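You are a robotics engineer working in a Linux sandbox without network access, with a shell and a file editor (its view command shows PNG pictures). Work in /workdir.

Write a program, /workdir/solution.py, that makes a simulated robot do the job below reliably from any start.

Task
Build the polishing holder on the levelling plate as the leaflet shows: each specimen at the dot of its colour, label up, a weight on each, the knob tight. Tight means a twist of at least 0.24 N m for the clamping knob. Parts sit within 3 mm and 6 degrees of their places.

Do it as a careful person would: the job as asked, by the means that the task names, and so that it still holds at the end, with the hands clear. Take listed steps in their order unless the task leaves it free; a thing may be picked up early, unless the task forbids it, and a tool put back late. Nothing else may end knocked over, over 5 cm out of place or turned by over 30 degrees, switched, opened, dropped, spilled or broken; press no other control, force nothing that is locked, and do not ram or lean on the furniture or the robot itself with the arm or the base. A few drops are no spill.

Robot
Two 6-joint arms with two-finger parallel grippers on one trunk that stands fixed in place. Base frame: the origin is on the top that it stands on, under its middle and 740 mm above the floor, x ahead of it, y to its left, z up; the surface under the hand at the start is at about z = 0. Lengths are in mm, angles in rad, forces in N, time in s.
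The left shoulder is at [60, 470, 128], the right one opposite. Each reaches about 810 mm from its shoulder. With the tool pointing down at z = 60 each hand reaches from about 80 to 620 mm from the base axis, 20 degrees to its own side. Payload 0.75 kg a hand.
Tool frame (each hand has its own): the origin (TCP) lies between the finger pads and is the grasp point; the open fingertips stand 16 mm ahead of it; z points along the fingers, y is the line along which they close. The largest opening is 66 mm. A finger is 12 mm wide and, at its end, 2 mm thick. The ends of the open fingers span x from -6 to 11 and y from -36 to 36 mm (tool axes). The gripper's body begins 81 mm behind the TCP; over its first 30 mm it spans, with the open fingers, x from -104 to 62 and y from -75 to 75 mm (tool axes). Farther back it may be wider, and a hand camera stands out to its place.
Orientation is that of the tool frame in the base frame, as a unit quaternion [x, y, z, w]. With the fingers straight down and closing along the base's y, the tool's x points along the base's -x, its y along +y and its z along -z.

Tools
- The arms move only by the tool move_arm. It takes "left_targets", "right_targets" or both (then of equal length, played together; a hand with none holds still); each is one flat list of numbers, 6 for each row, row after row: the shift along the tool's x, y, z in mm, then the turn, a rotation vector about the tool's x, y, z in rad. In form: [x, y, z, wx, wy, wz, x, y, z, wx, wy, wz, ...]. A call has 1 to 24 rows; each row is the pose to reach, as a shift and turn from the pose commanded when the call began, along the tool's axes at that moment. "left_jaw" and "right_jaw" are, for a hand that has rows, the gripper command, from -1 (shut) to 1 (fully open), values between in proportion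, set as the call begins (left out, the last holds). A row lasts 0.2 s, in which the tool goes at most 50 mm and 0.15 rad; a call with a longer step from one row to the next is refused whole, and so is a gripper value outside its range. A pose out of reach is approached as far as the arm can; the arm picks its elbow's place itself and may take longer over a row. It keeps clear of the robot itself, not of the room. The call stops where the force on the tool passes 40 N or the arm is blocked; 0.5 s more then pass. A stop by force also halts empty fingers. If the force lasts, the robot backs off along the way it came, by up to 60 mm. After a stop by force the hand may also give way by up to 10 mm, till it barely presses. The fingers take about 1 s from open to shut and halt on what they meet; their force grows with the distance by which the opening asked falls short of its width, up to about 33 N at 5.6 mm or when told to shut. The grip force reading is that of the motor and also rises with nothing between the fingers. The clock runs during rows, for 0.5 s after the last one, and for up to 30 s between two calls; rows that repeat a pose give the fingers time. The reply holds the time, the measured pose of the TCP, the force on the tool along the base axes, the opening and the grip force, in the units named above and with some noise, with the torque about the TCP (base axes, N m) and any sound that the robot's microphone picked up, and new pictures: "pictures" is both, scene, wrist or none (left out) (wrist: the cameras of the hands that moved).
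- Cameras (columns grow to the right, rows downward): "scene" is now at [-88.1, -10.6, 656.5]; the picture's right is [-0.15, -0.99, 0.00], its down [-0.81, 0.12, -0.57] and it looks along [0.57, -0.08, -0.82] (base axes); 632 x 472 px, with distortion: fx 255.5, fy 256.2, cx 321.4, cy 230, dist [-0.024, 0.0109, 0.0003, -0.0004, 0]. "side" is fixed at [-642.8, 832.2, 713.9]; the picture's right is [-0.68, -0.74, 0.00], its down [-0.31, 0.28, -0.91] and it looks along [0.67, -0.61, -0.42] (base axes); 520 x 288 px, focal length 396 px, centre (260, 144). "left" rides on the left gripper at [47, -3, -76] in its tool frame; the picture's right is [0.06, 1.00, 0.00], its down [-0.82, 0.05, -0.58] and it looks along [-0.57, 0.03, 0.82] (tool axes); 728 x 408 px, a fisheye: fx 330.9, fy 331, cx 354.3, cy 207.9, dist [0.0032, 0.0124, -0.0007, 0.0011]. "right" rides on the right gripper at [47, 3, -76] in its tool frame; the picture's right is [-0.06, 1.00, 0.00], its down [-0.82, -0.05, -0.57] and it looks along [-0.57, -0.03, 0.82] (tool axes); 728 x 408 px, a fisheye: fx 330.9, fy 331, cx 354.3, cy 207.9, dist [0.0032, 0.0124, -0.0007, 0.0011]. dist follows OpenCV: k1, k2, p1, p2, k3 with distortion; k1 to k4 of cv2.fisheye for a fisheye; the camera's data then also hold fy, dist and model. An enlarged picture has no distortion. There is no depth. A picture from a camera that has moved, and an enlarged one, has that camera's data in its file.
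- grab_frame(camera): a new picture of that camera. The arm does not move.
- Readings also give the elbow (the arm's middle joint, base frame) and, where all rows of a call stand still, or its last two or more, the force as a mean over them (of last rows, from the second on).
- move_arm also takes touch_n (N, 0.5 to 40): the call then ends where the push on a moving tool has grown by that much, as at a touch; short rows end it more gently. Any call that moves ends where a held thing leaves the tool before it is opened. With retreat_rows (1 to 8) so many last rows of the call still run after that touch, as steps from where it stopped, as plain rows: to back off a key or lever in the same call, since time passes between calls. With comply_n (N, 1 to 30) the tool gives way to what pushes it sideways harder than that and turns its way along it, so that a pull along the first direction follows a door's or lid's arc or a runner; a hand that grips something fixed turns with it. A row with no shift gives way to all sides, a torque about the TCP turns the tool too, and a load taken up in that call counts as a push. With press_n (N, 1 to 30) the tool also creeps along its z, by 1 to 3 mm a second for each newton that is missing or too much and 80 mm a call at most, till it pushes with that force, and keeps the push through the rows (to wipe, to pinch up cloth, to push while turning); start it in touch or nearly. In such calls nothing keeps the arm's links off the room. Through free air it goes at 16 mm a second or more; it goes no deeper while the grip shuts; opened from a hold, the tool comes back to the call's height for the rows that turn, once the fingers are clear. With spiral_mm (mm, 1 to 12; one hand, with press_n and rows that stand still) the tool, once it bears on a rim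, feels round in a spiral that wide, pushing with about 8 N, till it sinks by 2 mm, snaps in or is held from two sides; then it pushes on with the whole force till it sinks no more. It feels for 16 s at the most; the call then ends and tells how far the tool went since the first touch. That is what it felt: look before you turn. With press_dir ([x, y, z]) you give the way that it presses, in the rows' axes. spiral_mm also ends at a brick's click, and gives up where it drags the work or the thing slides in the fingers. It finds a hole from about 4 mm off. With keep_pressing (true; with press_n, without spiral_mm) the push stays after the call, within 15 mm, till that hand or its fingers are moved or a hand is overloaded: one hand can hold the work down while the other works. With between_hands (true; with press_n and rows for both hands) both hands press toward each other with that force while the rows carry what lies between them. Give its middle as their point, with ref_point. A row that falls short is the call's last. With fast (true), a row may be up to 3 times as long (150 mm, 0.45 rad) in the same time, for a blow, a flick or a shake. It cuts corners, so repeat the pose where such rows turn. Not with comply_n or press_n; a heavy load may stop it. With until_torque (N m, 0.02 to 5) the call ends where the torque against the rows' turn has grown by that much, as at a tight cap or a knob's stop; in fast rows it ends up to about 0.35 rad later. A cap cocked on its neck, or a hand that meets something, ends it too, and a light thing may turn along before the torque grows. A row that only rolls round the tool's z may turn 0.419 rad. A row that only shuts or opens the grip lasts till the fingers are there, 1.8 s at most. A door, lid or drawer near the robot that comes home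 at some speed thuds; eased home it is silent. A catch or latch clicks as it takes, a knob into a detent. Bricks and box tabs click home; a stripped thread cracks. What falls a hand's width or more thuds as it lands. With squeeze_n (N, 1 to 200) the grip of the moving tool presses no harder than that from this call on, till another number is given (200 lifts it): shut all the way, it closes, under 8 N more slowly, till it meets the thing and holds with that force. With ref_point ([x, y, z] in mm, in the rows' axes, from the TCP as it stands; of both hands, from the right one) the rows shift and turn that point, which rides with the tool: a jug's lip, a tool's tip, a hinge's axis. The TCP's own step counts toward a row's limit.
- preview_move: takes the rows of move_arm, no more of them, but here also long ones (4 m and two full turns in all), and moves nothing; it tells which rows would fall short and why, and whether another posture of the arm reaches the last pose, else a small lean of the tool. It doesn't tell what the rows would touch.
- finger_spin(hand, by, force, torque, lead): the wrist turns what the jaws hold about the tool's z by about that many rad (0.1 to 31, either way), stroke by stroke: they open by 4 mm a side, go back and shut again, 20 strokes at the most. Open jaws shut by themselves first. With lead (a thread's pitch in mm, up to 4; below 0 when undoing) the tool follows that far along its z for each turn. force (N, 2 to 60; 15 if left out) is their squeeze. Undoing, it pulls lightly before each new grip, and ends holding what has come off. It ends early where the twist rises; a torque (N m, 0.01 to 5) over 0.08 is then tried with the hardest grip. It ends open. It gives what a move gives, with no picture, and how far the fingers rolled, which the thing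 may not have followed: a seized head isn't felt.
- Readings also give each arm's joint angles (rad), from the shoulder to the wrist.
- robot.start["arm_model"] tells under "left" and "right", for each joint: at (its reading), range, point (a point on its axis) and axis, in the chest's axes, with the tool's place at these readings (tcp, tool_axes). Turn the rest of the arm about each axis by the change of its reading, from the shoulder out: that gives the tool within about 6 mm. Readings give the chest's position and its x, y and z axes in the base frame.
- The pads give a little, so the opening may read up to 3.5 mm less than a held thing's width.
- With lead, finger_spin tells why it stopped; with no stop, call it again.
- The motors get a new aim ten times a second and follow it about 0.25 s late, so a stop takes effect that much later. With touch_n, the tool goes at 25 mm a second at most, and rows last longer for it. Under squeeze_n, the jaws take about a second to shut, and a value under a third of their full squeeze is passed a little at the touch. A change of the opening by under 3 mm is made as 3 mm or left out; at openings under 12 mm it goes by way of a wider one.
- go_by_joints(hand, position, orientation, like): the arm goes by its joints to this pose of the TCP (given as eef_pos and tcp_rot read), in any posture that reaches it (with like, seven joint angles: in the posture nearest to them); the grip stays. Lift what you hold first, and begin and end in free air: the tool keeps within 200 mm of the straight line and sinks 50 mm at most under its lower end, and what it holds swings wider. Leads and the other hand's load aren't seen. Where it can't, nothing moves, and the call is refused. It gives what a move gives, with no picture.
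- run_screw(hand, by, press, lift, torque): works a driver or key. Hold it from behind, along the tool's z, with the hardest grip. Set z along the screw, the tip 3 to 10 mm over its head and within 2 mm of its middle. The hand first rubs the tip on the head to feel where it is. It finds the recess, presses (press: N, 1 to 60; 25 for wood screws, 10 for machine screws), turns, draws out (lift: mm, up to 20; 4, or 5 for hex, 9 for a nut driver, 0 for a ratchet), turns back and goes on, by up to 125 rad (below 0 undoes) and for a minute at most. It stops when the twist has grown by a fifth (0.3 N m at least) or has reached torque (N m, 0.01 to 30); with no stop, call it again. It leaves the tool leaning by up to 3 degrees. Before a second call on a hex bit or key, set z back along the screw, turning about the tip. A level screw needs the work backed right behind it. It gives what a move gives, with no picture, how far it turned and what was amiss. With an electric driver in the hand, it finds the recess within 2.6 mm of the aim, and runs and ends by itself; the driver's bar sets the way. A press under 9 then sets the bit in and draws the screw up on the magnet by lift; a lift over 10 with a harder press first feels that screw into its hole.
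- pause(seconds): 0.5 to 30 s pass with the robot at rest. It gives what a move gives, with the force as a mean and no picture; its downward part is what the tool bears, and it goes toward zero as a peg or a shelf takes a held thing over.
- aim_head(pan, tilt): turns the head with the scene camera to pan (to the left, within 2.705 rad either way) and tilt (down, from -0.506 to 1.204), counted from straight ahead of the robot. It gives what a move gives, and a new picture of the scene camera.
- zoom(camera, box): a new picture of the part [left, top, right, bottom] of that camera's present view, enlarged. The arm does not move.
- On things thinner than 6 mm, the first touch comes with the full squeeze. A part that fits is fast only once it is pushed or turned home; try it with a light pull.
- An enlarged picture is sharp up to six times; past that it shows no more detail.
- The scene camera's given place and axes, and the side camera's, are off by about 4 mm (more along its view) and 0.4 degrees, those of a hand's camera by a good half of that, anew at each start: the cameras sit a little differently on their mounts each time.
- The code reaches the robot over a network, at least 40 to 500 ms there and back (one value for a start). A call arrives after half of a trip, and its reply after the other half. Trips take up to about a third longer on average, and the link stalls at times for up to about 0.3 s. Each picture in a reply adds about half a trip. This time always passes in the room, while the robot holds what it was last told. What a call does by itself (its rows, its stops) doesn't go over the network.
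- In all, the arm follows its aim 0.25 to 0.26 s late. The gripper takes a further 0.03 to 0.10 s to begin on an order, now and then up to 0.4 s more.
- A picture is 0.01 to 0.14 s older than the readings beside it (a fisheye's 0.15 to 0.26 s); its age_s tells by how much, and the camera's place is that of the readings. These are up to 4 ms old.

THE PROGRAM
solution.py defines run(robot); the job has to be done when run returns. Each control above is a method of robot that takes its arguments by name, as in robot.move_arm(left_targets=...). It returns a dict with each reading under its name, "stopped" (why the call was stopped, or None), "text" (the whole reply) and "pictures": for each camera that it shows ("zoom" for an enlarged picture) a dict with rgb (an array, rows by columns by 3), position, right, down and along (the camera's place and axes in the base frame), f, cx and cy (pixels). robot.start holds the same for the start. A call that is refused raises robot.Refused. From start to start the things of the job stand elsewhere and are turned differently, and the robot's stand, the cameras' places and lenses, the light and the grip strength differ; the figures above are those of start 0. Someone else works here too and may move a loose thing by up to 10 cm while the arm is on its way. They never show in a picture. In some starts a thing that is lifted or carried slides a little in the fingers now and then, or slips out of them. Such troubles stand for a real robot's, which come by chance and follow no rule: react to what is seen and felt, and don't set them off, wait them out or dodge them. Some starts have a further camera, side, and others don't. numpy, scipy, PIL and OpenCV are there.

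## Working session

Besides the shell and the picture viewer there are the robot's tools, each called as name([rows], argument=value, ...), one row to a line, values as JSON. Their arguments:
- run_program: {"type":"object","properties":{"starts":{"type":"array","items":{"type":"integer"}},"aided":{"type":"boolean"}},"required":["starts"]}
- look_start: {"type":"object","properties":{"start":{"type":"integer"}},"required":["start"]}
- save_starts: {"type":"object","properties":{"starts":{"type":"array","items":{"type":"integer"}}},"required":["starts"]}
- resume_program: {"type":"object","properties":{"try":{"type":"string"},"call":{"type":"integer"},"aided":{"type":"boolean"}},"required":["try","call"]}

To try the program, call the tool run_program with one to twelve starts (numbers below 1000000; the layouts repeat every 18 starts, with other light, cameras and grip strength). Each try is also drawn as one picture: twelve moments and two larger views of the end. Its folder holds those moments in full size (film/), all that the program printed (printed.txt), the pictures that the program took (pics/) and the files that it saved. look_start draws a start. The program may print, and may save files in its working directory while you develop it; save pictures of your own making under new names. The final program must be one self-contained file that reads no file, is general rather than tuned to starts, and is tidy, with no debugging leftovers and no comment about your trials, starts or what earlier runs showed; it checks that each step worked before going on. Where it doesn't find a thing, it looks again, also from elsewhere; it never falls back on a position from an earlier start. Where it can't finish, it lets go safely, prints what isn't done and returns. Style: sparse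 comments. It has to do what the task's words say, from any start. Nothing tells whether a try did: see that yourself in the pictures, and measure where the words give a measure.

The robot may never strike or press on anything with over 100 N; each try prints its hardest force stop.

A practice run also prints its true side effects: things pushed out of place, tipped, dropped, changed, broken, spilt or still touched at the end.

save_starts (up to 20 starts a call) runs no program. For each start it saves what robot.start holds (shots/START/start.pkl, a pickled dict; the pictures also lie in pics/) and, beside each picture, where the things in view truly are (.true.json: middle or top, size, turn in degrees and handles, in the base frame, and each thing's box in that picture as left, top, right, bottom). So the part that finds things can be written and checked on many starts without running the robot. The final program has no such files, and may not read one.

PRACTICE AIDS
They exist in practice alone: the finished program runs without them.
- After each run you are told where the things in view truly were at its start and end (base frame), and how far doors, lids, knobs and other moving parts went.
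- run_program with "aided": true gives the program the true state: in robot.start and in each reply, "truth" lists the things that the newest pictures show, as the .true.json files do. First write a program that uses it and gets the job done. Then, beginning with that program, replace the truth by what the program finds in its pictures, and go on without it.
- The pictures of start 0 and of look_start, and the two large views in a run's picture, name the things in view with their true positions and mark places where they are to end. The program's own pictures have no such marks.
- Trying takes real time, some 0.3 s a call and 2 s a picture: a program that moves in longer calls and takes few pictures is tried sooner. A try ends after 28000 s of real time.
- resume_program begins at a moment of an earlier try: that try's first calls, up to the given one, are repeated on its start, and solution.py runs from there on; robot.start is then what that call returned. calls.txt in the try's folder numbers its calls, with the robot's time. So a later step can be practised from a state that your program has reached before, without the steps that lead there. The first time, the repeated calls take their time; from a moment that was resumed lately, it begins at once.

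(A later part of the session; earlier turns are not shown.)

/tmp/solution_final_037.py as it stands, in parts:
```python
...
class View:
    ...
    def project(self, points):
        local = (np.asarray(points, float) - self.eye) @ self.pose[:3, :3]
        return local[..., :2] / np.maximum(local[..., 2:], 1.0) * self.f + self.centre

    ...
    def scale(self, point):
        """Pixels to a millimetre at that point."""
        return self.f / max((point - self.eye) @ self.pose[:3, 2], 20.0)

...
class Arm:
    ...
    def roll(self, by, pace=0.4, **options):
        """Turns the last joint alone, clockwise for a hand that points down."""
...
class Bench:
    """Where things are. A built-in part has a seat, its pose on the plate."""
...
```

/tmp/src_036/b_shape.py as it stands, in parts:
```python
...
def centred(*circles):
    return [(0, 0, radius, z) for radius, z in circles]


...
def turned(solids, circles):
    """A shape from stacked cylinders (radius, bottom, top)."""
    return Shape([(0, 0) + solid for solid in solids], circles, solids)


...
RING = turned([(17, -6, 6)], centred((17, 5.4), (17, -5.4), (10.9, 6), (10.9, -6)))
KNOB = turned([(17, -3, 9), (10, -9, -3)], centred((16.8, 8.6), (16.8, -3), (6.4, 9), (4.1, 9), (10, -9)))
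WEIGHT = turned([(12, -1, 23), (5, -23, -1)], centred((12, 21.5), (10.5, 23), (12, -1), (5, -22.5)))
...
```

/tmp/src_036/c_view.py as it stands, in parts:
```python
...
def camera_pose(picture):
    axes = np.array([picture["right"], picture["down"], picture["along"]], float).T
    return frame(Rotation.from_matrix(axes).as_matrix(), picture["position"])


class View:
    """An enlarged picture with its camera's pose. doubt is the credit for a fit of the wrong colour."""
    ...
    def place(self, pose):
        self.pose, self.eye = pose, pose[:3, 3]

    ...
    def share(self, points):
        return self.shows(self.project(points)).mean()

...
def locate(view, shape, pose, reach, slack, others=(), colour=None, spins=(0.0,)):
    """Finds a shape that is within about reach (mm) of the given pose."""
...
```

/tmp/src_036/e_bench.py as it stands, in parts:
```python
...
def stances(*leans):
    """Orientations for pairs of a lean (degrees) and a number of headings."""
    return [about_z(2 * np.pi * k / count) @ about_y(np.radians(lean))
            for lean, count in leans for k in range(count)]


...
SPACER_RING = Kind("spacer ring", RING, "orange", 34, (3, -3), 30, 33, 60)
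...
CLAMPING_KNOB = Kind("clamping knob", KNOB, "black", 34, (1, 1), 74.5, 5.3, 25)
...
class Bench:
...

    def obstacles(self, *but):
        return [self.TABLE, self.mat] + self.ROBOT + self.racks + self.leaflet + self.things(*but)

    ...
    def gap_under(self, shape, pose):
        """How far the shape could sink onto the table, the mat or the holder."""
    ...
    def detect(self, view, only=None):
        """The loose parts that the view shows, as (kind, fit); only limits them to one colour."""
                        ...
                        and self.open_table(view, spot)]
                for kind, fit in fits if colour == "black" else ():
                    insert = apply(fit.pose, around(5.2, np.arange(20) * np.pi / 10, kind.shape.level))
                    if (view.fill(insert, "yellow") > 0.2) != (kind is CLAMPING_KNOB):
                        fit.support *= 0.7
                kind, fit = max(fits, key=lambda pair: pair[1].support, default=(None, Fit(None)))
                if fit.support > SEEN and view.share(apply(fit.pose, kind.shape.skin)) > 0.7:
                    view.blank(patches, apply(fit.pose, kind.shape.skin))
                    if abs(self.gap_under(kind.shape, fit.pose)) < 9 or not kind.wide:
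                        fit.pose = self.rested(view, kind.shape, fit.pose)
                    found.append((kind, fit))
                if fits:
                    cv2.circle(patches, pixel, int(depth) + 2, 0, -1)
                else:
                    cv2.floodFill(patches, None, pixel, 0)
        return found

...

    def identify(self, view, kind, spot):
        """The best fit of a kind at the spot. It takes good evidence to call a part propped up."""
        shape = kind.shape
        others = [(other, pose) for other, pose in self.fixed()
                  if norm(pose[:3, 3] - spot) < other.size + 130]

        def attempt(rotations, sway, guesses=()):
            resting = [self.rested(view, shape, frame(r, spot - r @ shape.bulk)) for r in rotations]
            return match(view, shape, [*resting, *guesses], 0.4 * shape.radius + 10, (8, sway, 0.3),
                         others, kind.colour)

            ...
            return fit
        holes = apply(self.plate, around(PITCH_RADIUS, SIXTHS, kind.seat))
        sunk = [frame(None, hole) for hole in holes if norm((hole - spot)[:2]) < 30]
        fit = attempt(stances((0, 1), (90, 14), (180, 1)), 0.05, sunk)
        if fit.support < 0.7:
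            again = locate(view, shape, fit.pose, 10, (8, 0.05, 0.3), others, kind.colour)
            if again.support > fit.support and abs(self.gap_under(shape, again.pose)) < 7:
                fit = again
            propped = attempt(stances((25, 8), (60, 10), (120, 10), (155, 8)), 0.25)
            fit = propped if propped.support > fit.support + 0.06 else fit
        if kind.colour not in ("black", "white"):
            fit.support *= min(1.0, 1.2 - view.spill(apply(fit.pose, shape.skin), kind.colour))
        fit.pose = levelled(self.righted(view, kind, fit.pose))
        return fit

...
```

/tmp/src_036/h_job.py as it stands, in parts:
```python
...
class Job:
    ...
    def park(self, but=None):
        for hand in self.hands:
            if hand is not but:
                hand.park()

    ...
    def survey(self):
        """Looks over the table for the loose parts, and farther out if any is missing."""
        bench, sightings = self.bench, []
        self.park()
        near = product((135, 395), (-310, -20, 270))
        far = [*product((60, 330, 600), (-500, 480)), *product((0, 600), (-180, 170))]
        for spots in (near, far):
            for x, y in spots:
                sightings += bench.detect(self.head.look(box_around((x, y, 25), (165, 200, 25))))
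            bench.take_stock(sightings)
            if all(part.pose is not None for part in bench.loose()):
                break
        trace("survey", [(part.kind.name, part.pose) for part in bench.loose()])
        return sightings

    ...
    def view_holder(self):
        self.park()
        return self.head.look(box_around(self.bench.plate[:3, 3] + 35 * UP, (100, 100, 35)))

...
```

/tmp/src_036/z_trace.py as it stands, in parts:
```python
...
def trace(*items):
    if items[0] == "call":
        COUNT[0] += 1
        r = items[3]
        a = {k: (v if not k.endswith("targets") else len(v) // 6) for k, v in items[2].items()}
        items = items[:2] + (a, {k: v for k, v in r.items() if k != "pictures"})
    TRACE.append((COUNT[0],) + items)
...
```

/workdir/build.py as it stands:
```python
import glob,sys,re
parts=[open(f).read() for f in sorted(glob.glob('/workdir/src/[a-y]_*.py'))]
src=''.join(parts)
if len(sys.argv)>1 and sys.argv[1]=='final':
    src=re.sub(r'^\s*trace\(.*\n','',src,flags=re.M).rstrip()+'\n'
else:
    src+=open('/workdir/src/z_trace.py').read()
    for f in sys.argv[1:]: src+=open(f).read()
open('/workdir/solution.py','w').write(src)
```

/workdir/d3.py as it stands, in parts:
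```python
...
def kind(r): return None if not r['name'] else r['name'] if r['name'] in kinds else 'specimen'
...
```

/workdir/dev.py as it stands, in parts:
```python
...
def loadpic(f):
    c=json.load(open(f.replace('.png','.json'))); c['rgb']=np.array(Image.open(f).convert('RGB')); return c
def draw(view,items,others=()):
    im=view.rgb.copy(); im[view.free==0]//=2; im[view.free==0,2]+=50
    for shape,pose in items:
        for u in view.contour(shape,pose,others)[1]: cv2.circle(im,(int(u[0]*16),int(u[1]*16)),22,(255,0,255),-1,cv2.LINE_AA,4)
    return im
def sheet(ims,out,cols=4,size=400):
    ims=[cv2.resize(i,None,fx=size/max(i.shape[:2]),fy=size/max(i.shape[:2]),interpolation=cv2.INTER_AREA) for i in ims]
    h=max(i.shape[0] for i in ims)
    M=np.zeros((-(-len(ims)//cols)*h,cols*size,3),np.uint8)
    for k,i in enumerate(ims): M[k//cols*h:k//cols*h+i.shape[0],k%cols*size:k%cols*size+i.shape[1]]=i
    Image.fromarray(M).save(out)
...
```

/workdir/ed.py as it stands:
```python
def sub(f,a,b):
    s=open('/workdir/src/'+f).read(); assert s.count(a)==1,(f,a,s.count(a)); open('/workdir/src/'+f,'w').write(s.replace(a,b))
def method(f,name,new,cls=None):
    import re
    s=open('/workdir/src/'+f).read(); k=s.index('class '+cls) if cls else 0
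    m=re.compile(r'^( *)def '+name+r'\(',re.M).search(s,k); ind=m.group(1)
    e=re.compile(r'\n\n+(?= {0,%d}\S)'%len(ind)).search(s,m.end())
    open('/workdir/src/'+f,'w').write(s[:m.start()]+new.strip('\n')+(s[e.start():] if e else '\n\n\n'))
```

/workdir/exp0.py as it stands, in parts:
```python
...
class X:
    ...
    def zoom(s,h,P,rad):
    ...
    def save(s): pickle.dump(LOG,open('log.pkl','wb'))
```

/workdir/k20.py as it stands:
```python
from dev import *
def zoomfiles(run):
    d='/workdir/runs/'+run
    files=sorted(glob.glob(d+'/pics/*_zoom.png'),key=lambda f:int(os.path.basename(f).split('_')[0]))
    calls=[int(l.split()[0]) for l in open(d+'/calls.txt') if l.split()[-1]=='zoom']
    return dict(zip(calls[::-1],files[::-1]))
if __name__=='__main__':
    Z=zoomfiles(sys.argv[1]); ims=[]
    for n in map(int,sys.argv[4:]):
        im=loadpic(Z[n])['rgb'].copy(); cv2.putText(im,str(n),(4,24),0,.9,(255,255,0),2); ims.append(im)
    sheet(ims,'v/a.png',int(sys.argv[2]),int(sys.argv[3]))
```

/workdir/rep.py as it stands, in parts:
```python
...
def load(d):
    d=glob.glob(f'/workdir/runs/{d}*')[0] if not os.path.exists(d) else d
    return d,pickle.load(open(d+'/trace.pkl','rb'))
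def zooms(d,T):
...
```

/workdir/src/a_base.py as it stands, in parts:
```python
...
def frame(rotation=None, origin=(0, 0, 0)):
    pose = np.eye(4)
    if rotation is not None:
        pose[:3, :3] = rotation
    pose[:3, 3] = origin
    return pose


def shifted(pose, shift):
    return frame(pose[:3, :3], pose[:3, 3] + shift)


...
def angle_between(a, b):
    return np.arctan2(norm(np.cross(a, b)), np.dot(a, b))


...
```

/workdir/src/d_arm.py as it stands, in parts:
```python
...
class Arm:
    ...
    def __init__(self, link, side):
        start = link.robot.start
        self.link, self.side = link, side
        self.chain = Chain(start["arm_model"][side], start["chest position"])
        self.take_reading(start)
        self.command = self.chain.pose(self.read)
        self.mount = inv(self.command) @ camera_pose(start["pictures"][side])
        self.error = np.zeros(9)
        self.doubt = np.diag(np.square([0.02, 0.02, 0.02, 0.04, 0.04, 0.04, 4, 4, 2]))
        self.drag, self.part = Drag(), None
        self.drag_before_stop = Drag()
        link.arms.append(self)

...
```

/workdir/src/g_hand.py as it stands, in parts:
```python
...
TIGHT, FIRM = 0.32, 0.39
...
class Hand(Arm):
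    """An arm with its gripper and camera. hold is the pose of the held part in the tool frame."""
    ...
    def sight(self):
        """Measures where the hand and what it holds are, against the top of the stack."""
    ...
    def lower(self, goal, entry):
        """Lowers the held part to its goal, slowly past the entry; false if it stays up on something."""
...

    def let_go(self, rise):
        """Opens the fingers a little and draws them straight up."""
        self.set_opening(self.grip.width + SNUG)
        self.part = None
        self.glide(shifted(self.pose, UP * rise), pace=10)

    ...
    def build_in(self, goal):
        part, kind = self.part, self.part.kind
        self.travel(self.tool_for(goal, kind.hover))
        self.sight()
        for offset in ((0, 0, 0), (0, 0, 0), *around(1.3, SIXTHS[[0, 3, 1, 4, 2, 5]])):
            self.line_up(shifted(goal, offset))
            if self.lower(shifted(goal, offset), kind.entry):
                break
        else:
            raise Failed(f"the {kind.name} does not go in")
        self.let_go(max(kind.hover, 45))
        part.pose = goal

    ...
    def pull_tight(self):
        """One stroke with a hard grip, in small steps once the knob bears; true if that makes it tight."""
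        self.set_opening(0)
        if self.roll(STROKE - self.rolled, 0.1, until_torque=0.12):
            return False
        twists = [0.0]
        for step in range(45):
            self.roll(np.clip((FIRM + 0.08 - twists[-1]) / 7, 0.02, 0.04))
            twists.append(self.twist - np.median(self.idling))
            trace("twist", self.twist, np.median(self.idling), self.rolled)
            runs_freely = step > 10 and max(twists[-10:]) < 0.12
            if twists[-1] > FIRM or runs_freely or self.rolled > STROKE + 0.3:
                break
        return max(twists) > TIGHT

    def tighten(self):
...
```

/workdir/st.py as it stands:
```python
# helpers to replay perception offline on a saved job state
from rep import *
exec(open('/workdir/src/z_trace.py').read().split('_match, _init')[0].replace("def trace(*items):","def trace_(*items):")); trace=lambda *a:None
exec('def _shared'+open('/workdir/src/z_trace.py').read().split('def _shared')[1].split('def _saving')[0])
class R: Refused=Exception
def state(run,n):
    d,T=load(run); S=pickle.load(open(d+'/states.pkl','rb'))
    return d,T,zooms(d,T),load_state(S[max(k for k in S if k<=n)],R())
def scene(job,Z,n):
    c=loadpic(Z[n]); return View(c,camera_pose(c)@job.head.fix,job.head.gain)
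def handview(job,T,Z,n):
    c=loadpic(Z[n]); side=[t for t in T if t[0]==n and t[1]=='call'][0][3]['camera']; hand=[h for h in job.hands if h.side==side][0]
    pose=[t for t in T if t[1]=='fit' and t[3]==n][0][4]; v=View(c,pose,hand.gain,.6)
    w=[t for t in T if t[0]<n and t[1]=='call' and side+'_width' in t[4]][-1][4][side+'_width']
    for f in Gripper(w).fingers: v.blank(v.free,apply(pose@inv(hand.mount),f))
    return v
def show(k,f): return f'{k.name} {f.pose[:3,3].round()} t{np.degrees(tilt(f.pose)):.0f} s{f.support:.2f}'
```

```bash
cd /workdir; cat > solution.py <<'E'
import numpy as np
from PIL import Image
def show(tag, r):
    print(tag, {k: r[k] for k in r if k.startswith("left") and k[5:] in ("eef_pos", "width", "wrist_force", "grip_force")})
    for t in r.get("truth") or []:
        if "knob" in str(t.get("name", t)): print("   ", t)
def run(robot):
    show("start", robot.start)
    def pics(tag):
        r = robot.zoom(camera="left", box=[250, 100, 458, 308]); show(tag, r)
        Image.fromarray(np.uint8(r["pictures"]["zoom"]["rgb"])).save(tag + "_h.png")
    pics("a")
    show("open", robot.move_arm(left_targets=[0] * 6, left_jaw=2 * 40 / 66 - 1, squeeze_n=200))
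    pics("b")
    robot.pause(seconds=2)
    pics("c")
    show("rise", robot.move_arm(left_targets=[0, 0, -10, 0, 0, 0, 0, 0, -20, 0, 0, 0, 0, 0, -30, 0, 0, 0, 0, 0, -40, 0, 0, 0]))
    pics("d")
E
python3 - <<'E'
import json,glob
from k20 import *
Z=zoomfiles('037_start1013')
for n in (253,255,264): c=json.load(open(Z[n].replace('.png','.json'))); print(n,c.get('camera'),c['position'],c['along'])
E
```

```text
253 None [259.8, -16.1, 221.7] [0.1904, 0.1016, -0.9765]
255 None [259.7, -18.0, 204.0] [0.1787, 0.1012, -0.9787]
264 None [262.4, -16.4, 236.5] [0.1758, 0.089, -0.9804]
```

resume_program(try="037_start1013", call=261, aided=true)

```text
start 1013: the program ran to its end; ended at 511 s after 7 calls; force stops 0; side effects: none; picture: runs/039_start1013/film.png
truly, at the start (base frame, mm): specimen disc middle [210.0, 197.0, 20.0], turned 103.0 degrees; guide disc middle [402.0, 327.0, 19.0], turned 109.0 degrees; spacer ring middle [191.0, 361.0, 14.0], turned 153.0 degrees; green specimen middle [254.0, -259.0, 20.0], turned -19.0 degrees; load weight middle [320.0, -170.0, 32.0], turned -90.0 degrees; black specimen middle [170.0, -170.0, 20.0], turned 57.0 degrees; load weight middle [320.0, -240.0, 32.0], turned -90.0 degrees; yellow specimen middle [176.0, -386.0, 20.0], turned 15.0 degrees; load weight middle [330.0, -358.0, 31.0], turned -141.0 degrees; red specimen middle [225.0, -342.0, 20.0], turned -88.0 degrees; load weight middle [408.0, -192.0, 31.0], turned 63.0 degrees; blue specimen middle [154.0, -261.0, 17.0], turned 54.0 degrees; load weight middle [442.0, -287.0, 31.0], turned -31.0 degrees; white specimen middle [258.0, -170.0, 20.0], turned -90.0 degrees; load weight middle [399.0, -370.0, 31.0], turned -80.0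 degrees; clamping knob middle [277.0, 376.0, 15.0], turned 58.0 degrees
truly, at the end (base frame, mm): specimen disc middle [270.0, -10.0, 32.0], turned 90.0 degrees; guide disc middle [270.0, -10.0, 67.0], turned 90.0 degrees; spacer ring middle [270.0, -10.0, 50.0], turned 120.0 degrees; green specimen middle [269.0, -66.0, 32.0], turned 4.0 degrees; load weight middle [320.0, -170.0, 32.0], turned -90.0 degrees; black specimen middle [319.0, -38.0, 32.0], turned 94.0 degrees; load weight middle [320.0, -240.0, 32.0], turned -90.0 degrees; yellow specimen middle [319.0, 18.0, 32.0], turned 138.0 degrees; load weight middle [330.0, -358.0, 31.0], turned -141.0 degrees; red specimen middle [271.0, 46.0, 32.0], turned 157.0 degrees; load weight middle [408.0, -192.0, 31.0], turned 63.0 degrees; blue specimen middle [221.0, 18.0, 32.0], turned 21.0 degrees; load weight middle [442.0, -287.0, 31.0], turned -31.0 degrees; white specimen middle [221.0, -39.0, 32.0], turned -48.0 degrees; load weight middle [399.0, -370.0, 31.0], turned -80.0 degrees; clamping knob middle [277.0, -8.0, 94.0], turned 154.0 degrees
start {'left_eef_pos': [272.1, -13.3, 105.6], 'left_wrist_force': [0.0, -2.5, 8.1], 'left_width': 31.5, 'left_grip_force': 32.9}
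    {'name': 'clamping knob', 'centre': [272.0, -13.0, 100.0], 'size': [34.0, 32.0, 18.0], 'yaw': 177.0, 'tilt': 8, 'foot_top_z': [89.0, 112.0]}
a {}
    {'name': 'clamping knob', 'centre': [272.0, -13.0, 100.0], 'size': [34.0, 32.0, 18.0], 'yaw': 177.0, 'tilt': 8, 'foot_top_z': [89.0, 112.0]}
open {'left_eef_pos': [273.4, -11.4, 101.5], 'left_wrist_force': [0.3, -0.2, 3.2], 'left_width': 40.5, 'left_grip_force': 0.0}
    {'name': 'clamping knob', 'centre': [278.0, -10.0, 94.0], 'size': [34.0, 32.0, 18.0], 'yaw': 150.0, 'tilt': 49, 'foot_top_z': [71.0, 116.0]}
b {}
    {'name': 'clamping knob', 'centre': [278.0, -10.0, 94.0], 'size': [34.0, 32.0, 18.0], 'yaw': 150.0, 'tilt': 49, 'foot_top_z': [71.0, 116.0]}
c {}
    {'name': 'clamping knob', 'centre': [278.0, -10.0, 94.0], 'size': [34.0, 32.0, 18.0], 'yaw': 150.0, 'tilt': 49, 'foot_top_z': [71.0, 116.0]}
rise {'left_eef_pos': [284.1, -1.0, 124.1], 'left_wrist_force': [-1.1, 2.2, -2.7], 'left_width': 40.5, 'left_grip_force': 0.0}
    {'name': 'clamping knob', 'centre': [277.0, -8.0, 94.0], 'size': [34.0, 32.0, 18.0], 'yaw': 154.0, 'tilt': 45, 'foot_top_z': [71.0, 117.0]}
d {}
    {'name': 'clamping knob', 'centre': [277.0, -8.0, 94.0], 'size': [34.0, 32.0, 18.0], 'yaw': 154.0, 'tilt': 45, 'foot_top_z': [71.0, 117.0]}
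```

```bash
cd /workdir; export OMP_NUM_THREADS=1; cp /tmp/solution_final_037.py solution.py; cat > k21.py <<'E'
from rep import *
for d in sorted(glob.glob('/workdir/runs/%s*'%sys.argv[1])):
    if not os.path.exists(d+'/trace.pkl'): continue
    T=pickle.load(open(d+'/trace.pkl','rb')); name=None; out=[]
    for t in T:
        if t[1]=='plan': name=t[2]
        if name=='clamping knob':
            if t[1]=='lined': out.append('L%s'%np.round(t[2],1))
            if t[1]=='lower': out.append('%s'%np.round(t[3],1))
            if t[1]=='home': out.append('H%s %.2f'%(np.round(t[2],1),t[3]))
            if t[1]=='check': out.append('C%s'%np.round(t[3][[0,1,2,5]],1)); break
    print(os.path.basename(d)[9:],' '.join(out).replace('  ',' ').replace('[ ','['))
E
python3 k21.py 036; python3 k21.py 038; python3 k21.py 033; cat resume.py x2.py
```

```text
216 L[0.2 0.5 10.9] [0.2 -0.4 1.3] [0.3 -0.4 1.4] [0.2 -0.5 1.3] C[0.3 -0.5 1.5 0.1]
218 L[-0.4 -0.3 11.9] [-0.5 0.2 1.3] [-0.4 0.2 0.6] [-0.4 0.2 0.5] C[-0.4 0.1 0.7 0.4]
220 L[0.4 0.1 11.6] [0.2 0. 3.4] [-0.2 0.4 0.7] [-0.2 0.4 0.7] C[-0.2 0.3 0.9 0.2]
222 L[0.1 -0.2 9.6] [-0.1 0.2 3.5] [0.1 0.6 0.7] [0.1 0.4 0.8] C[0.2 0.8 1. 0.3]
223 C[-5.6 -0.8 -2.8 0.1]
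225 L[0.2 -0.1 11.1] [0.3 -0.9 6. ] [0.8 -3.2 3.5] [0. -1. -0.2] C[-0.4 0.9 1.  0.1]
226 L[0.8 0.2 12.8] [0.3 -0.  3.4] [0.1 -0.1 0.6] [0.2 -0.5 0.6] C[0.6 -0.6 0.9 0.6]
228 L[0.5 0.2 9.9] [-0.  0.1 5. ] [-0.4 0.6 0.5] [-0.4 0.6 0.6] C[-0.5 0.8 1.  0.4]
229 L[0.1 -0.2 12. ] [0.7 0.4 1.3] [0.5 -0. -0.9] [0.5 -0.1 -0.8] C[0.7 0.2 0.2 0.4]
231 L[-0.1 -0.4 11.1] [-0.2 0.4 1.5] [-0.4 0.5 0.4] [-0.4 0.6 0.5] C[-0.3 0.5 1.1 0.2]
232 L[-0.1 0.5 10.9] [0.2 0.2 3. ] [0.3 0.7 0.8] [0.4 0.7 0.8] C[0.3 0.4 0.9 0.4]
233 L[0.3 0.1 9.2] [-0.2 0.7 1.8] [-0.7 0.8 -0.1] [-0.7 0.8 -0.1] C[-0.5 0.2 0.8 0.2]
1013 L[-0.3 0.1 10.8] [0.3 -1.4 5.8] [1.3 -2.4 5.5] L[-0.2 0.5 8.2] [-0.6 -0.  4.7] [-0.8 0.8 0.8] [-0.7 0.7 0.9] C[-0.7 1.1 1.1 0.4]
1016 L[-0.4 -0.4 9.6] [-0.1 -0.1 2.4] [-0.5 0.4 0.7] [-0.5 0.4 0.7] C[-0.5 0.5 1.1 0.2]
198 L[0.3 -0.4 12. ] [0.5 0.3 5.3] [0.2 -0.1 4.8] L[0.  0.3 11.7] [-0.3 0.5 1.2] [-0.2 0.6 1.2] [-0.3 0.4 1.2] C[0. 0.2 1.3 0.4]
199 L[0.2 -0.2 11.7] [0.3 -0.1 1.2] [0.2 -0.1 1.2] [0.4 -0.1 1.3] C[0.3 -0.4 1.3 0.4]
200 L[-0.3 -0.4 11.2] [-0.5 -0.3 3.8] [0. 0.2 0.9] [0. 0.2 0.9] C[-0.2 -0.1 0.6 0.5]
201 L[0.2 0.1 10.2] [0.8 -1.1 5.5] [0.9 -1.7 5.6] L[0.2 0.4 11.8] [-0.5 0.3 5.2] [-0.4 0.3 4.7] L[0.2 0.2 12.7] [-1.3 0.7 5.2] [-1.3 0.5 4.9] L[-0.  0. 13.2] [-0. -1.4 5.7] [0.2 -2.7 5.8] L[-0.2 -0. 12.3] [-1.4 0.4 0.7] [-1.3 0.4 0.7] [-1.3 0.4 0.7] C[-0.5 1.3 1.1 0.4]
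203 L[-0.1 -0.1 12.5] [-0.1 -0.8 4.7] [-0.1 -0.5 0.6] [0. -0.5 0.6] C[-0.3 0.5 0.9 0.6]
205 L[0.5 -0. 11.8] [-0.7 0.1 4. ] [-0.7 0.4 0.5] [-0.6 0.4 0.5] C[-0.4 0.7 0.9 0.1]
206 L[0.5 0. 12.2] [0. 0.3 3.2] [-0.1 0.4 1. ] [-0.  0.4 1. ] C[-0.2 0.6 0.9 0.1]
208 L[0.1 -0.1 11.9] [-0.4 -1.  5.4] [0.5 -1.4 3.7] [0.6 -1.7 3.8] L[0.1 0.4 12.9] [0.1 0.4 0.8] [0.1 0.4 0.7] [0.1 0.4 0.9] C[0.4 0.2 1. 0.8]
210 L[-0.2 0.2 7. ] [-0.3 0.8 2.8] [-0.1 0.6 0.7] [-0.1 0.6 0.7] C[0. 0.4 1. 0.3]
211 L[-0.5 -0.  3.9] [-0. -0.4 5.3] [0.2 -0.4 0.5] [0.2 -0.3 0.6] C[-0.1 -0.3 0.5 1.1]
213 L[-0.3 -0.3 10.2] [-0.6 0.2 1.2] [-0.6 0.1 1.1] [-0.6 0.  1.1] C[-0.4 0.2 0.8 0. ]
214 L[0.3 -0.2 12.8] [1.1 -1.2 6.7] [2. -2.9 5.1] L[-0.1 0.5 9. ] [0. 0.6 0.9] [0.1 0.5 0.8] [0.1 0.5 0.9] C[-0.2 0.5 1.2 0.5]
# resume.py RUN CALL [extra.py] : builds solution.py to go on from the last saved state at or before CALL
import sys,glob,pickle,os
d=glob.glob(f'/workdir/runs/{sys.argv[1]}*')[0]; S=pickle.load(open(d+'/states.pkl','rb')); T=pickle.load(open(d+'/trace.pkl','rb'))
n=max(k for k in S if k<=int(sys.argv[2])); what=[t[2] for t in T if t[1]=='state' and t[0]==n][-1]
open('/tmp/res.py','w').write(f'RESUME = ({n}, {S[n]!r}, {what!r})\n')
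os.system('python3 /workdir/build.py /tmp/res.py '+' '.join(sys.argv[3:])); print(os.path.basename(d),'call',n,what)

_tighten = Hand.tighten
def _only(self):
    _tighten(self); raise KeyboardInterrupt
Hand.tighten = _only
```

```bash
cd /workdir; grep -n go_by runs/037_start1016/calls.txt runs/037_start1023/calls.txt; n=$(grep go_by runs/037_start1016/calls.txt | tail -1 | cut -d' ' -f1); sed -n $((n-22)),$((n+3))p runs/037_start1016/calls.txt | tr '\n' ';'; echo;  n=$(grep go_by runs/037_start1023/calls.txt | tail -1 | cut -d' ' -f1); sed -n $((n-22)),$((n+3))p runs/037_start1023/calls.txt | tr '\n' ';'
```

```text
runs/037_start1016/calls.txt:1:1 0.9 s go_by_joints
runs/037_start1016/calls.txt:3:3 5.4 s go_by_joints
runs/037_start1016/calls.txt:232:232 418.5 s go_by_joints
runs/037_start1016/calls.txt:415:415 742.3 s go_by_joints
runs/037_start1023/calls.txt:1:1 1.4 s go_by_joints
runs/037_start1023/calls.txt:3:3 7.4 s go_by_joints
runs/037_start1023/calls.txt:368:368 740.3 s go_by_joints
runs/037_start1023/calls.txt:402:402 795.1 s go_by_joints
393 702.3 s move_arm;394 709.9 s move_arm;395 715.4 s move_arm;396 717.2 s move_arm;397 718.3 s move_arm;398 721.9 s move_arm;399 722.1 s zoom;400 723.5 s move_arm;401 724.8 s move_arm;402 726.5 s move_arm;403 727.7 s move_arm;404 728.9 s move_arm;405 730.0 s move_arm;406 731.1 s move_arm;407 732.3 s move_arm;408 733.4 s move_arm;409 734.6 s move_arm;410 735.7 s move_arm;411 736.9 s move_arm;412 738.0 s move_arm;413 738.3 s zoom;414 741.0 s move_arm;415 742.3 s go_by_joints;416 746.5 s move_arm;417 750.3 s move_arm;418 750.5 s zoom;
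380 760.7 s zoom;381 762.9 s move_arm;382 764.4 s move_arm;383 764.7 s zoom;384 767.0 s move_arm;385 768.5 s move_arm;386 769.5 s move_arm;387 771.0 s move_arm;388 772.6 s move_arm;389 773.9 s move_arm;390 775.1 s move_arm;391 776.4 s move_arm;392 777.7 s move_arm;393 778.9 s move_arm;394 780.2 s move_arm;395 781.5 s move_arm;396 782.8 s move_arm;397 784.1 s move_arm;398 785.3 s move_arm;399 787.0 s move_arm;400 787.4 s zoom;401 790.4 s move_arm;402 795.1 s go_by_joints;403 798.9 s move_arm;404 799.2 s zoom;405 809.8 s move_arm;
```

```bash
cd /workdir; export OMP_NUM_THREADS=1; sed -n 205,240p runs/037_start1016/calls.txt | sed 's/move_arm/m/' | tr '\n' ';'; echo; python3 - <<'E'
from k20 import *
Z=zoomfiles('037_start1016')
for n in sorted(Z):
    if 200<n<250: c=json.load(open(Z[n].replace('.png','.json'))); print(n,c['position'],end='; ')
E
```

```text
205 372.9 s m;206 374.6 s m;207 376.1 s m;208 378.6 s m;209 378.9 s zoom;210 383.4 s m;211 383.7 s zoom;212 386.9 s m;213 387.1 s zoom;214 389.2 s m;215 389.4 s zoom;216 391.9 s m;217 393.0 s m;218 395.4 s m;219 399.1 s m;220 399.4 s zoom;221 399.8 s zoom;222 402.0 s m;223 402.2 s zoom;224 402.7 s zoom;225 404.0 s m;226 405.2 s m;227 408.3 s m;228 410.7 s m;229 412.6 s m;230 414.8 s m;231 417.5 s m;232 418.5 s go_by_joints;233 422.7 s m;234 422.9 s zoom;235 423.8 s zoom;236 424.3 s zoom;237 425.4 s zoom;238 426.2 s zoom;239 426.8 s zoom;240 428.4 s zoom;
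201 [235.0, 64.7, 178.7]; 209 [234.6, 66.2, 197.2]; 211 [-96.3, -0.0, 647.0]; 213 [355.4, 335.0, 176.8]; 215 [355.5, 337.8, 133.6]; 220 [241.8, 69.9, 210.6]; 221 [-96.3, -0.0, 647.0]; 223 [243.2, 71.1, 187.8]; 224 [-96.3, -0.0, 647.0]; 234 [-96.3, -0.0, 647.0]; 235 [-96.3, -0.0, 647.0]; 236 [-96.3, -0.0, 647.0]; 237 [-96.3, -0.0, 647.0]; 238 [-96.3, -0.0, 647.0]; 239 [-96.3, -0.0, 647.0]; 240 [-96.3, -0.0, 647.0]; 241 [-96.3, -0.0, 647.0]; 242 [-96.3, -0.0, 647.0]; 243 [-96.3, -0.0, 647.0]; 244 [-96.3, -0.0, 647.0]; 245 [-96.3, -0.0, 647.0]; 246 [-96.3, -0.0, 647.0]; 247 [-96.3, -0.0, 647.0]; 248 [-96.3, -0.0, 647.0]; 249 [-96.3, -0.0, 647.0]; 
```

```bash
cd /workdir; cat > solution.py <<'E'
def run(robot):
    r = robot.start
    print({k: r[k] for k in r if k.startswith("left") and k[5:] in ("eef_pos", "tcp_rot", "width", "wrist_force", "torque", "grip_force")})
    r = robot.grab_frame(camera="scene")
    for t in r.get("truth") or []:
        if "disc" in t["name"] or "ring" in t["name"]: print("   ", t)
E
```

```text
(no output)
```

resume_program(try="037_start1016", call=230, aided=true)

```text
start 1016: the program ran to its end; ended at 415 s after 1 calls; force stops 1, the hardest at 40 N; side effects: ph guide is still touched; picture: runs/040_start1016/film.png
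truly, at the start (base frame, mm): specimen disc middle [253.0, 245.0, 20.0], turned -90.0 degrees; guide disc middle [403.0, 338.0, 19.0], turned -90.0 degrees; spacer ring middle [109.0, 287.0, 6.0], turned -122.0 degrees; green specimen middle [258.0, -190.0, 20.0], turned -90.0 degrees; load weight middle [320.0, -120.0, 32.0], turned -90.0 degrees; black specimen middle [143.0, -162.0, 12.0], turned -85.0 degrees; load weight middle [320.0, -190.0, 32.0], turned -90.0 degrees; yellow specimen middle [45.0, -247.0, 12.0], turned -47.0 degrees; load weight middle [320.0, -260.0, 32.0], turned -90.0 degrees; red specimen middle [287.0, -311.0, 20.0], turned -66.0 degrees; load weight middle [434.0, -121.0, 31.0], turned -135.0 degrees; blue specimen middle [203.0, -235.0, 20.0], turned -141.0 degrees; load weight middle [399.0, -209.0, 32.0], turned -72.0 degrees; white specimen middle [258.0, -120.0, 20.0], turned -90.0 degrees; load weight middle [400.0, -351.0, 23.0], turned 176.0 degrees; clamping knob middle [285.0, 375.0, 17.0], turned -90.0 degrees
truly, at the end (base frame, mm): specimen disc middle [270.0, 40.0, 32.0], turned -90.0 degrees; guide disc middle [270.0, 41.0, 68.0], turned -150.0 degrees; spacer ring middle [269.0, 40.0, 50.0], turned -149.0 degrees; green specimen middle [270.0, -16.0, 32.0], turned -84.0 degrees; load weight middle [320.0, -120.0, 32.0], turned -90.0 degrees; black specimen middle [319.0, 13.0, 32.0], turned -56.0 degrees; load weight middle [320.0, -190.0, 32.0], turned -90.0 degrees; yellow specimen middle [319.0, 69.0, 32.0], turned 60.0 degrees; load weight middle [320.0, -260.0, 32.0], turned -90.0 degrees; red specimen middle [271.0, 96.0, 32.0], turned 147.0 degrees; load weight middle [434.0, -121.0, 31.0], turned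 -135.0 degrees; blue specimen middle [222.0, 68.0, 32.0], turned -144.0 degrees; load weight middle [400.0, -209.0, 32.0], turned -72.0 degrees; white specimen middle [221.0, 12.0, 32.0], turned -63.0 degrees; load weight middle [400.0, -351.0, 23.0], turned 176.0 degrees; clamping knob middle [285.0, 375.0, 17.0], turned -90.0 degrees
{'left_eef_pos': [264.5, 23.0, 85.2], 'left_tcp_rot': [0.558, 0.829, -0.02, 0.029], 'left_wrist_force': [-1.3, 3.7, -3.2], 'left_torque': [-0.3, -0.05, -0.01], 'left_width': 31.2, 'left_grip_force': 28.2}
    {'name': 'specimen disc', 'centre': [270.0, 40.0, 32.0], 'size': [156.0, 156.0, 24.0], 'yaw': -90.0, 'tilt': 0, 'foot_top_z': [20.0, 44.0]}
    {'name': 'guide disc', 'centre': [270.0, 41.0, 68.0], 'size': [136.0, 136.0, 22.0], 'yaw': -150.0, 'tilt': 2, 'foot_top_z': [55.0, 82.0]}
    {'name': 'spacer ring', 'centre': [269.0, 40.0, 50.0], 'size': [34.0, 32.0, 12.0], 'yaw': -149.0, 'tilt': 0, 'foot_top_z': [44.0, 56.0]}
```

```bash
cd /workdir; cat > solution.py <<'E'
def run(robot):
    def show(r): print(r["right_joint angles"][6], r["right_torque"][2], r["right_width"], [l for l in r["text"].split("\n") if "reach" in l])
    show(robot.start)
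    show(robot.move_arm(right_targets=[0, 0, 0, 0, 0, -0.03] * 2))
    show(robot.move_arm(right_targets=[0] * 6, right_jaw=1 / 3, squeeze_n=200))
E
python3 - <<'E'
from ed import sub
sub('e_bench.py','''    def obstacles(self, *but):''','''    def on_post(self, pose):
        return norm((pose - self.plate)[:2, 3]) < 16

    def obstacles(self, *but):''')
sub('e_bench.py','''                    if abs(self.gap_under(kind.shape, fit.pose)) < 9 or not kind.wide:
''','''                    may_be_aloft = kind.wide or self.on_post(fit.pose)
                    if abs(self.gap_under(kind.shape, fit.pose)) < 9 or not may_be_aloft:
''')
sub('e_bench.py','''            propped = attempt(stances((25, 8), (60, 10), (120, 10), (155, 8)), 0.25)
''','''            propped = attempt(stances((25, 8), (60, 10), (120, 10), (155, 8)), 0.25, self.perches(kind, spot))
''')
sub('e_bench.py','''    def identify(self, view, kind, spot):''','''    def perches(self, kind, spot):
        """Poses in which the ring or the knob may hang on the post, if the spot is near that."""
        if kind not in (SPACER_RING, CLAMPING_KNOB) or norm((spot - self.plate[:3, 3])[:2]) > 50:
            return []
        return [self.plate @ frame(rotation, UP * (kind.seat + rise))
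                for rise in np.arange(1, kind.entry, 14) for rotation in stances((0, 1), (20, 8), (42, 12))]

    def identify(self, view, kind, spot):''')
sub('g_hand.py','''    def let_go(self, rise):''','''    def is_in(self, goal):
        """Looks whether the held part has gone in; for the knob, the depth alone says too little."""
        self.sight()
        miss, askew = self.miss(goal), angle_between((self.pose @ self.hold)[:3, 2], goal[:3, 2])
        trace("home", np.r_[miss, np.degrees(askew)], 0)
        return norm(miss[:2]) < 2.2 and miss[2] < 3 and askew < 0.09

    def let_go(self, rise):''')
sub('g_hand.py','''            if self.lower(shifted(goal, offset), kind.entry):
                break
''','''            down = self.lower(shifted(goal, offset), kind.entry)
            if down and (kind is not CLAMPING_KNOB or self.is_in(goal)):
                break
''')
E
cat > k22.py <<'E'
from st import *
from k20 import zoomfiles
import time
d,T=load('038_start1013'); n=[t[0] for t in T if t[1]=='plan' and t[2]=='clamping knob'][0]
d,T,_,job=state('038_start1013',n); b=job.bench; Z=zoomfiles('037_start1013'); ims=[]
for k in range(266,300):
    if k not in Z: continue
    c=loadpic(Z[k])
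    if c['position'][2]<500: continue
    v=scene(job,Z,k)
    if v.share(np.array([[270,-10,95.]]))<1: continue
    t0=time.time(); found=b.detect(v,'black'); print(k,[show(kk,f) for kk,f in found],round(time.time()-t0,1))
    if len(ims)<3: ims.append(draw(v,[(kk.shape,f.pose) for kk,f in found]))
sheet(ims,'v/a.png',3,480)
E
export OMP_NUM_THREADS=1; python3 k22.py
```

```text
266 ['clamping knob [274. -10.  99.] t45 s0.37'] 0.6
267 [] 0.0
268 [] 0.6
269 ['clamping knob [274. -10.  99.] t45 s0.35'] 0.6
271 [] 0.3
274 [] 0.4
287 [] 0.3
290 [] 0.4
```

resume_program(try="036_start231", call=344)

```text
start 231: the program ran to its end; ended at 666 s after 2 calls; force stops 0; side effects: none; picture: runs/041_start231/film.png
truly, at the start (base frame, mm): specimen disc middle [253.0, 195.0, 20.0], turned -90.0 degrees; guide disc middle [461.0, 364.0, 19.0], turned -112.0 degrees; spacer ring middle [92.0, 147.0, 6.0], turned -21.0 degrees; green specimen middle [216.0, -241.0, 20.0], turned 54.0 degrees; load weight middle [344.0, -95.0, 33.0], turned 15.0 degrees; black specimen middle [66.0, -56.0, 12.0], turned 174.0 degrees; load weight middle [320.0, -240.0, 32.0], turned -90.0 degrees; yellow specimen middle [99.0, -291.0, 12.0], turned -73.0 degrees; load weight middle [320.0, -310.0, 32.0], turned -90.0 degrees; red specimen middle [189.0, -342.0, 20.0], turned 9.0 degrees; load weight middle [472.0, -137.0, 20.0], turned -23.0 degrees; blue specimen middle [55.0, -165.0, 12.0], turned -175.0 degrees; load weight middle [380.0, -240.0, 32.0], turned -90.0 degrees; white specimen middle [258.0, -170.0, 20.0], turned -90.0 degrees; load weight middle [380.0, -310.0, 32.0], turned -90.0 degrees; clamping knob middle [296.0, 349.0, 17.0],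 turned 67.0 degrees
truly, at the end (base frame, mm): specimen disc middle [270.0, -10.0, 32.0], turned -91.0 degrees; guide disc middle [270.0, -10.0, 67.0], turned -150.0 degrees; spacer ring middle [270.0, -9.0, 50.0], turned -4.0 degrees; green specimen middle [269.0, -66.0, 32.0], turned 65.0 degrees; load weight middle [338.0, -90.0, 31.0], turned 16.0 degrees; black specimen middle [318.0, -39.0, 32.0], turned -34.0 degrees; load weight middle [320.0, -240.0, 32.0], turned -90.0 degrees; yellow specimen middle [319.0, 17.0, 32.0], turned 0.0 degrees; load weight middle [320.0, -310.0, 32.0], turned -90.0 degrees; red specimen middle [270.0, 46.0, 32.0], turned -92.0 degrees; load weight middle [472.0, -137.0, 20.0], turned -23.0 degrees; blue specimen middle [221.0, 19.0, 32.0], turned 111.0 degrees; load weight middle [380.0, -240.0, 32.0], turned -90.0 degrees; white specimen middle [221.0, -38.0, 32.0], turned -64.0 degrees; load weight middle [380.0, -310.0, 32.0], turned -90.0 degrees; clamping knob middle [270.0, -10.0, 87.0], turned -39.0 degrees
1.157 0.48 31.2 []
1.161 0.22 31.2 []
1.161 0.0 44.4 []
```

```bash
cd /workdir; cp /tmp/solution_final_037.py solution.py; export OMP_NUM_THREADS=1; python3 - <<'E'
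from ed import sub
sub('g_hand.py','''                break
        return max(twists) > TIGHT''','''                break
        self.roll(-0.03)
        return max(twists) > TIGHT''')
E
cat > k22.py <<'E'
from st import *
from k20 import zoomfiles
import time
d,T=load('038_start1013'); n=[t[0] for t in T if t[1]=='plan' and t[2]=='clamping knob'][0]
d,T,_,job=state('038_start1013',n); b=job.bench; Z=zoomfiles('037_start1013'); ims=[]
ident=Bench.identify; log=[]
def spy(self,view,kind,spot):
    f=ident(self,view,kind,spot); log.append((kind,f)); print('    id',spot.round(),show(kind,f)); return f
Bench.identify=spy
for k in (269,271,274):
    v=scene(job,Z,k); log.clear()
    t0=time.time(); found=b.detect(v,'black'); print(k,[show(kk,f) for kk,f in found],round(time.time()-t0,1),v.scale(b.plate[:3,3]))
    im=draw(v,[(kk.shape,f.pose) for kk,f in log]); u=v.project([274,-10,95]).astype(int); r=int(70*v.scale(b.plate[:3,3]))
    ims.append(im[max(u[1]-r,0):u[1]+r,max(u[0]-r,0):u[0]+r])
sheet(ims,'v/a.png',3,420)
E
python3 k22.py
```

```text
    id [287.  -9.  75.] clamping knob [274. -10.  99.] t45 s0.35
    id [211. -15.  20.] clamping knob [206. -12.  40.] t90 s0.14
269 ['clamping knob [274. -10.  99.] t45 s0.35'] 0.6 2.1664282909393617
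    id [298.  -9.  75.] clamping knob [292. -19.  79.] t90 s0.60
271 [] 0.3 1.2211696970815706
    id [288.  -8.  75.] clamping knob [275. -10.  98.] t44 s0.38
274 [] 0.4 1.4730291142392848
```

```bash
cd /workdir; export OMP_NUM_THREADS=1; python3 - <<'E'
from ed import sub
sub('h_job.py','''        """Looks over the table for the loose parts, and farther out if any is missing."""
        bench, sightings = self.bench, []
        self.park()
''','''        """Looks over the holder and the table for the loose parts, and farther out if any is missing."""
        bench = self.bench
        sightings = bench.detect(self.view_holder())
''')
E
cat > k23.py <<'E'
from st import *
from k20 import zoomfiles
d,T=load('038_start1013'); n=[t[0] for t in T if t[1]=='plan' and t[2]=='clamping knob'][0]
d,T,_,job=state('038_start1013',n); b=job.bench; Z=zoomfiles('037_start1013'); ims=[]
for k in sorted(Z):
    if not 264<=k<700: continue
    c=loadpic(Z[k])
    if c['position'][2]>500 or norm(np.array(c['position'][:2])-(270,-10))>170: continue
    v=View(c,camera_pose(c),job.hands[0].gain,.6)
    shape,pose=b.top(); f=locate(v,shape,pose,45,(25,.15,.15),spins=(-.1,-.05,0,.05,.1))
    if f.support<.35 or v.share(np.array([[270,-10,95.]]))<1: continue
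    v.place(pose@inv(f.pose)@v.pose)
    fs=[b.identify(v,CLAMPING_KNOB,np.array(s,float)) for s in ((292,-19,79),(276,-9,97))]
    print(k,round(f.support,2),[show(CLAMPING_KNOB,g) for g in fs])
    im=draw(v,[(KNOB,fs[0].pose)]); u=v.project([274,-10,95]).astype(int); r=int(50*v.scale(b.plate[:3,3]))
    ims.append(im[max(u[1]-r,0):u[1]+r,max(u[0]-r,0):u[0]+r])
    if len(ims)==8: break
sheet(ims,'v/a.png',4,300)
E
python3 k23.py
```

```text
264 0.44 ['clamping knob [277. -10.  93.] t48 s0.59', 'clamping knob [277. -10.  93.] t48 s0.59']
335 0.64 ['clamping knob [288. -16.  78.] t119 s0.43', 'clamping knob [289. -16.  79.] t59 s0.41']
502 0.38 ['clamping knob [304. -22.  86.] t29 s0.49', 'clamping knob [312. -24.  81.] t30 s0.41']
505 0.64 ['clamping knob [276. -10.  95.] t49 s0.76', 'clamping knob [276. -10.  95.] t49 s0.76']
684 0.56 ['clamping knob [277. -10.  94.] t46 s0.90', 'clamping knob [277. -10.  94.] t46 s0.90']
686 0.62 ['clamping knob [276. -10.  93.] t46 s0.71', 'clamping knob [276. -10.  93.] t46 s0.71']
693 0.37 ['clamping knob [272.  -9.  98.] t43 s0.28', 'clamping knob [271.   5.  75.] t90 s0.23']
695 0.44 ['clamping knob [266. -11. 102.] t21 s0.50', 'clamping knob [266. -11. 102.] t21 s0.50']
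```

View /workdir/v/a.png

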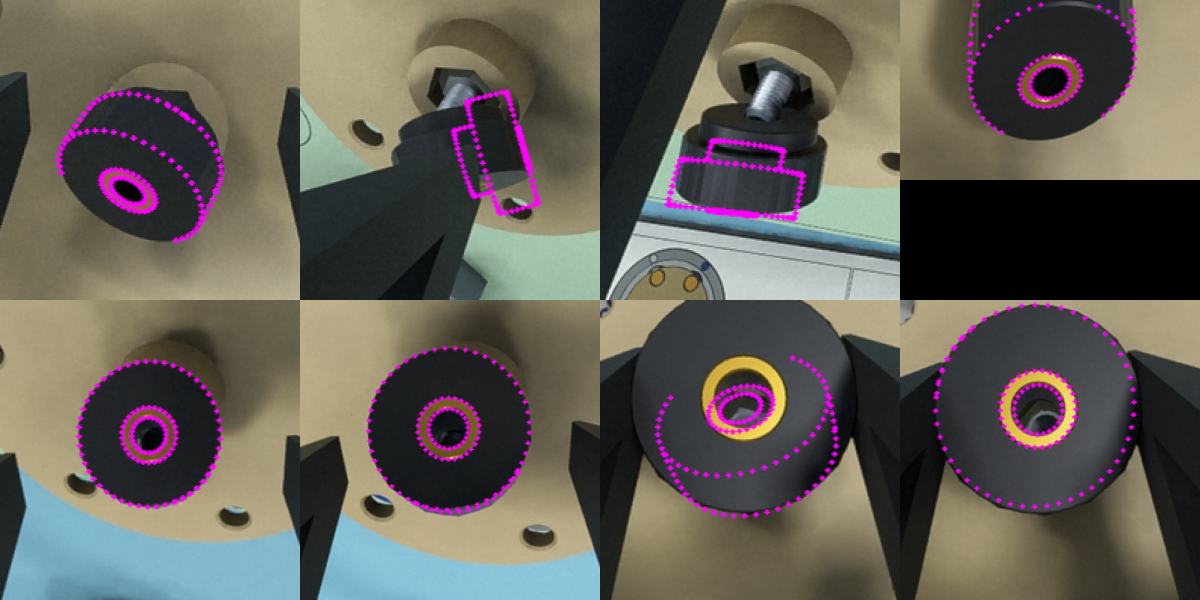

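```bash
cd /workdir; export OMP_NUM_THREADS=1; python3 - <<'E'
from ed import sub
sub('b_shape.py','KNOB = turned([(17, -3, 9), (10, -9, -3)], centred((16.8, 8.6), (16.8, -3), (6.4, 9), (4.1, 9), (10, -9)))','KNOB = turned([(17, -3, 9), (14, -9, -3)], centred((16.8, 8.6), (16.8, -3), (6.4, 9), (4.1, 9), (14, -9)))')
E
python3 k23.py; python3 k22.py
cat > x7.py <<'E'

_line_up, _lower, _is_in, BAD = Hand.line_up, Hand.lower, Hand.is_in, [0]
def _off(self, goal):
    if self.part.kind is CLAMPING_KNOB and BAD[0] < 2: return shifted(goal, ((1.5, -1.5, 0), (2.5, -2, 0))[BAD[0]])
    return goal
Hand.line_up = lambda self, goal: _line_up(self, _off(self, goal))
def _low(self, goal, entry):
    r = _lower(self, _off(self, goal), entry)
    return r or (self.part.kind is CLAMPING_KNOB and BAD[0] < 2)
Hand.lower = _low
def _in(self, goal):
    r = _is_in(self, goal); BAD[0] += 1; print("is_in", r, self.miss(goal).round(1))
    return r and BAD[0] > 1 or BAD[0] == 2
Hand.is_in = _in
E
python3 rep.py 038_start1013 plan | grep knob; python3 resume.py 038_start1013 $(python3 rep.py 038_start1013 plan | grep knob | head -1 | cut -d' ' -f1) x2.py x7.py
```

```text
264 0.44 ['clamping knob [277. -10.  93.] t48 s0.62', 'clamping knob [277. -10.  93.] t48 s0.62']
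335 0.64 ['clamping knob [289. -15.  79.] t59 s0.40', 'clamping knob [288. -15.  79.] t59 s0.40']
502 0.38 ['clamping knob [276. -10.  94.] t47 s0.46', 'clamping knob [276. -10.  94.] t47 s0.46']
505 0.64 ['clamping knob [276. -10.  95.] t49 s0.76', 'clamping knob [276. -10.  95.] t49 s0.76']
684 0.56 ['clamping knob [277. -10.  94.] t46 s0.90', 'clamping knob [277. -10.  94.] t46 s0.90']
686 0.62 ['clamping knob [276. -10.  93.] t46 s0.71', 'clamping knob [276. -10.  93.] t46 s0.71']
693 0.37 ['clamping knob [282. -36.  85.] t91 s0.22', 'clamping knob [270. -12.  95.] t37 s0.27']
695 0.44 ['clamping knob [266. -11. 102.] t21 s0.50', 'clamping knob [266. -11. 102.] t21 s0.50']
    id [287.  -9.  75.] clamping knob [274. -10.  99.] t45 s0.42
    id [211. -15.  20.] clamping knob [204. -18.  39.] t57 s0.21
269 ['clamping knob [274. -10.  99.] t45 s0.42'] 0.6 2.1664282909393617
    id [298.  -9.  75.] clamping knob [294. -19.  80.] t90 s0.55
271 [] 0.4 1.2211696970815706
    id [288.  -8.  75.] clamping knob [275. -10.  98.] t46 s0.42
274 ['clamping knob [275. -10.  98.] t46 s0.29'] 0.4 1.4730291142392848
246 PLAN clamping knob left lean 12/0.0 cost 0.7/0.4 final True
248 PLAN clamping knob left lean 12/0.0 cost 0.6/0.3 final True
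038_start1013 call 246 step
```

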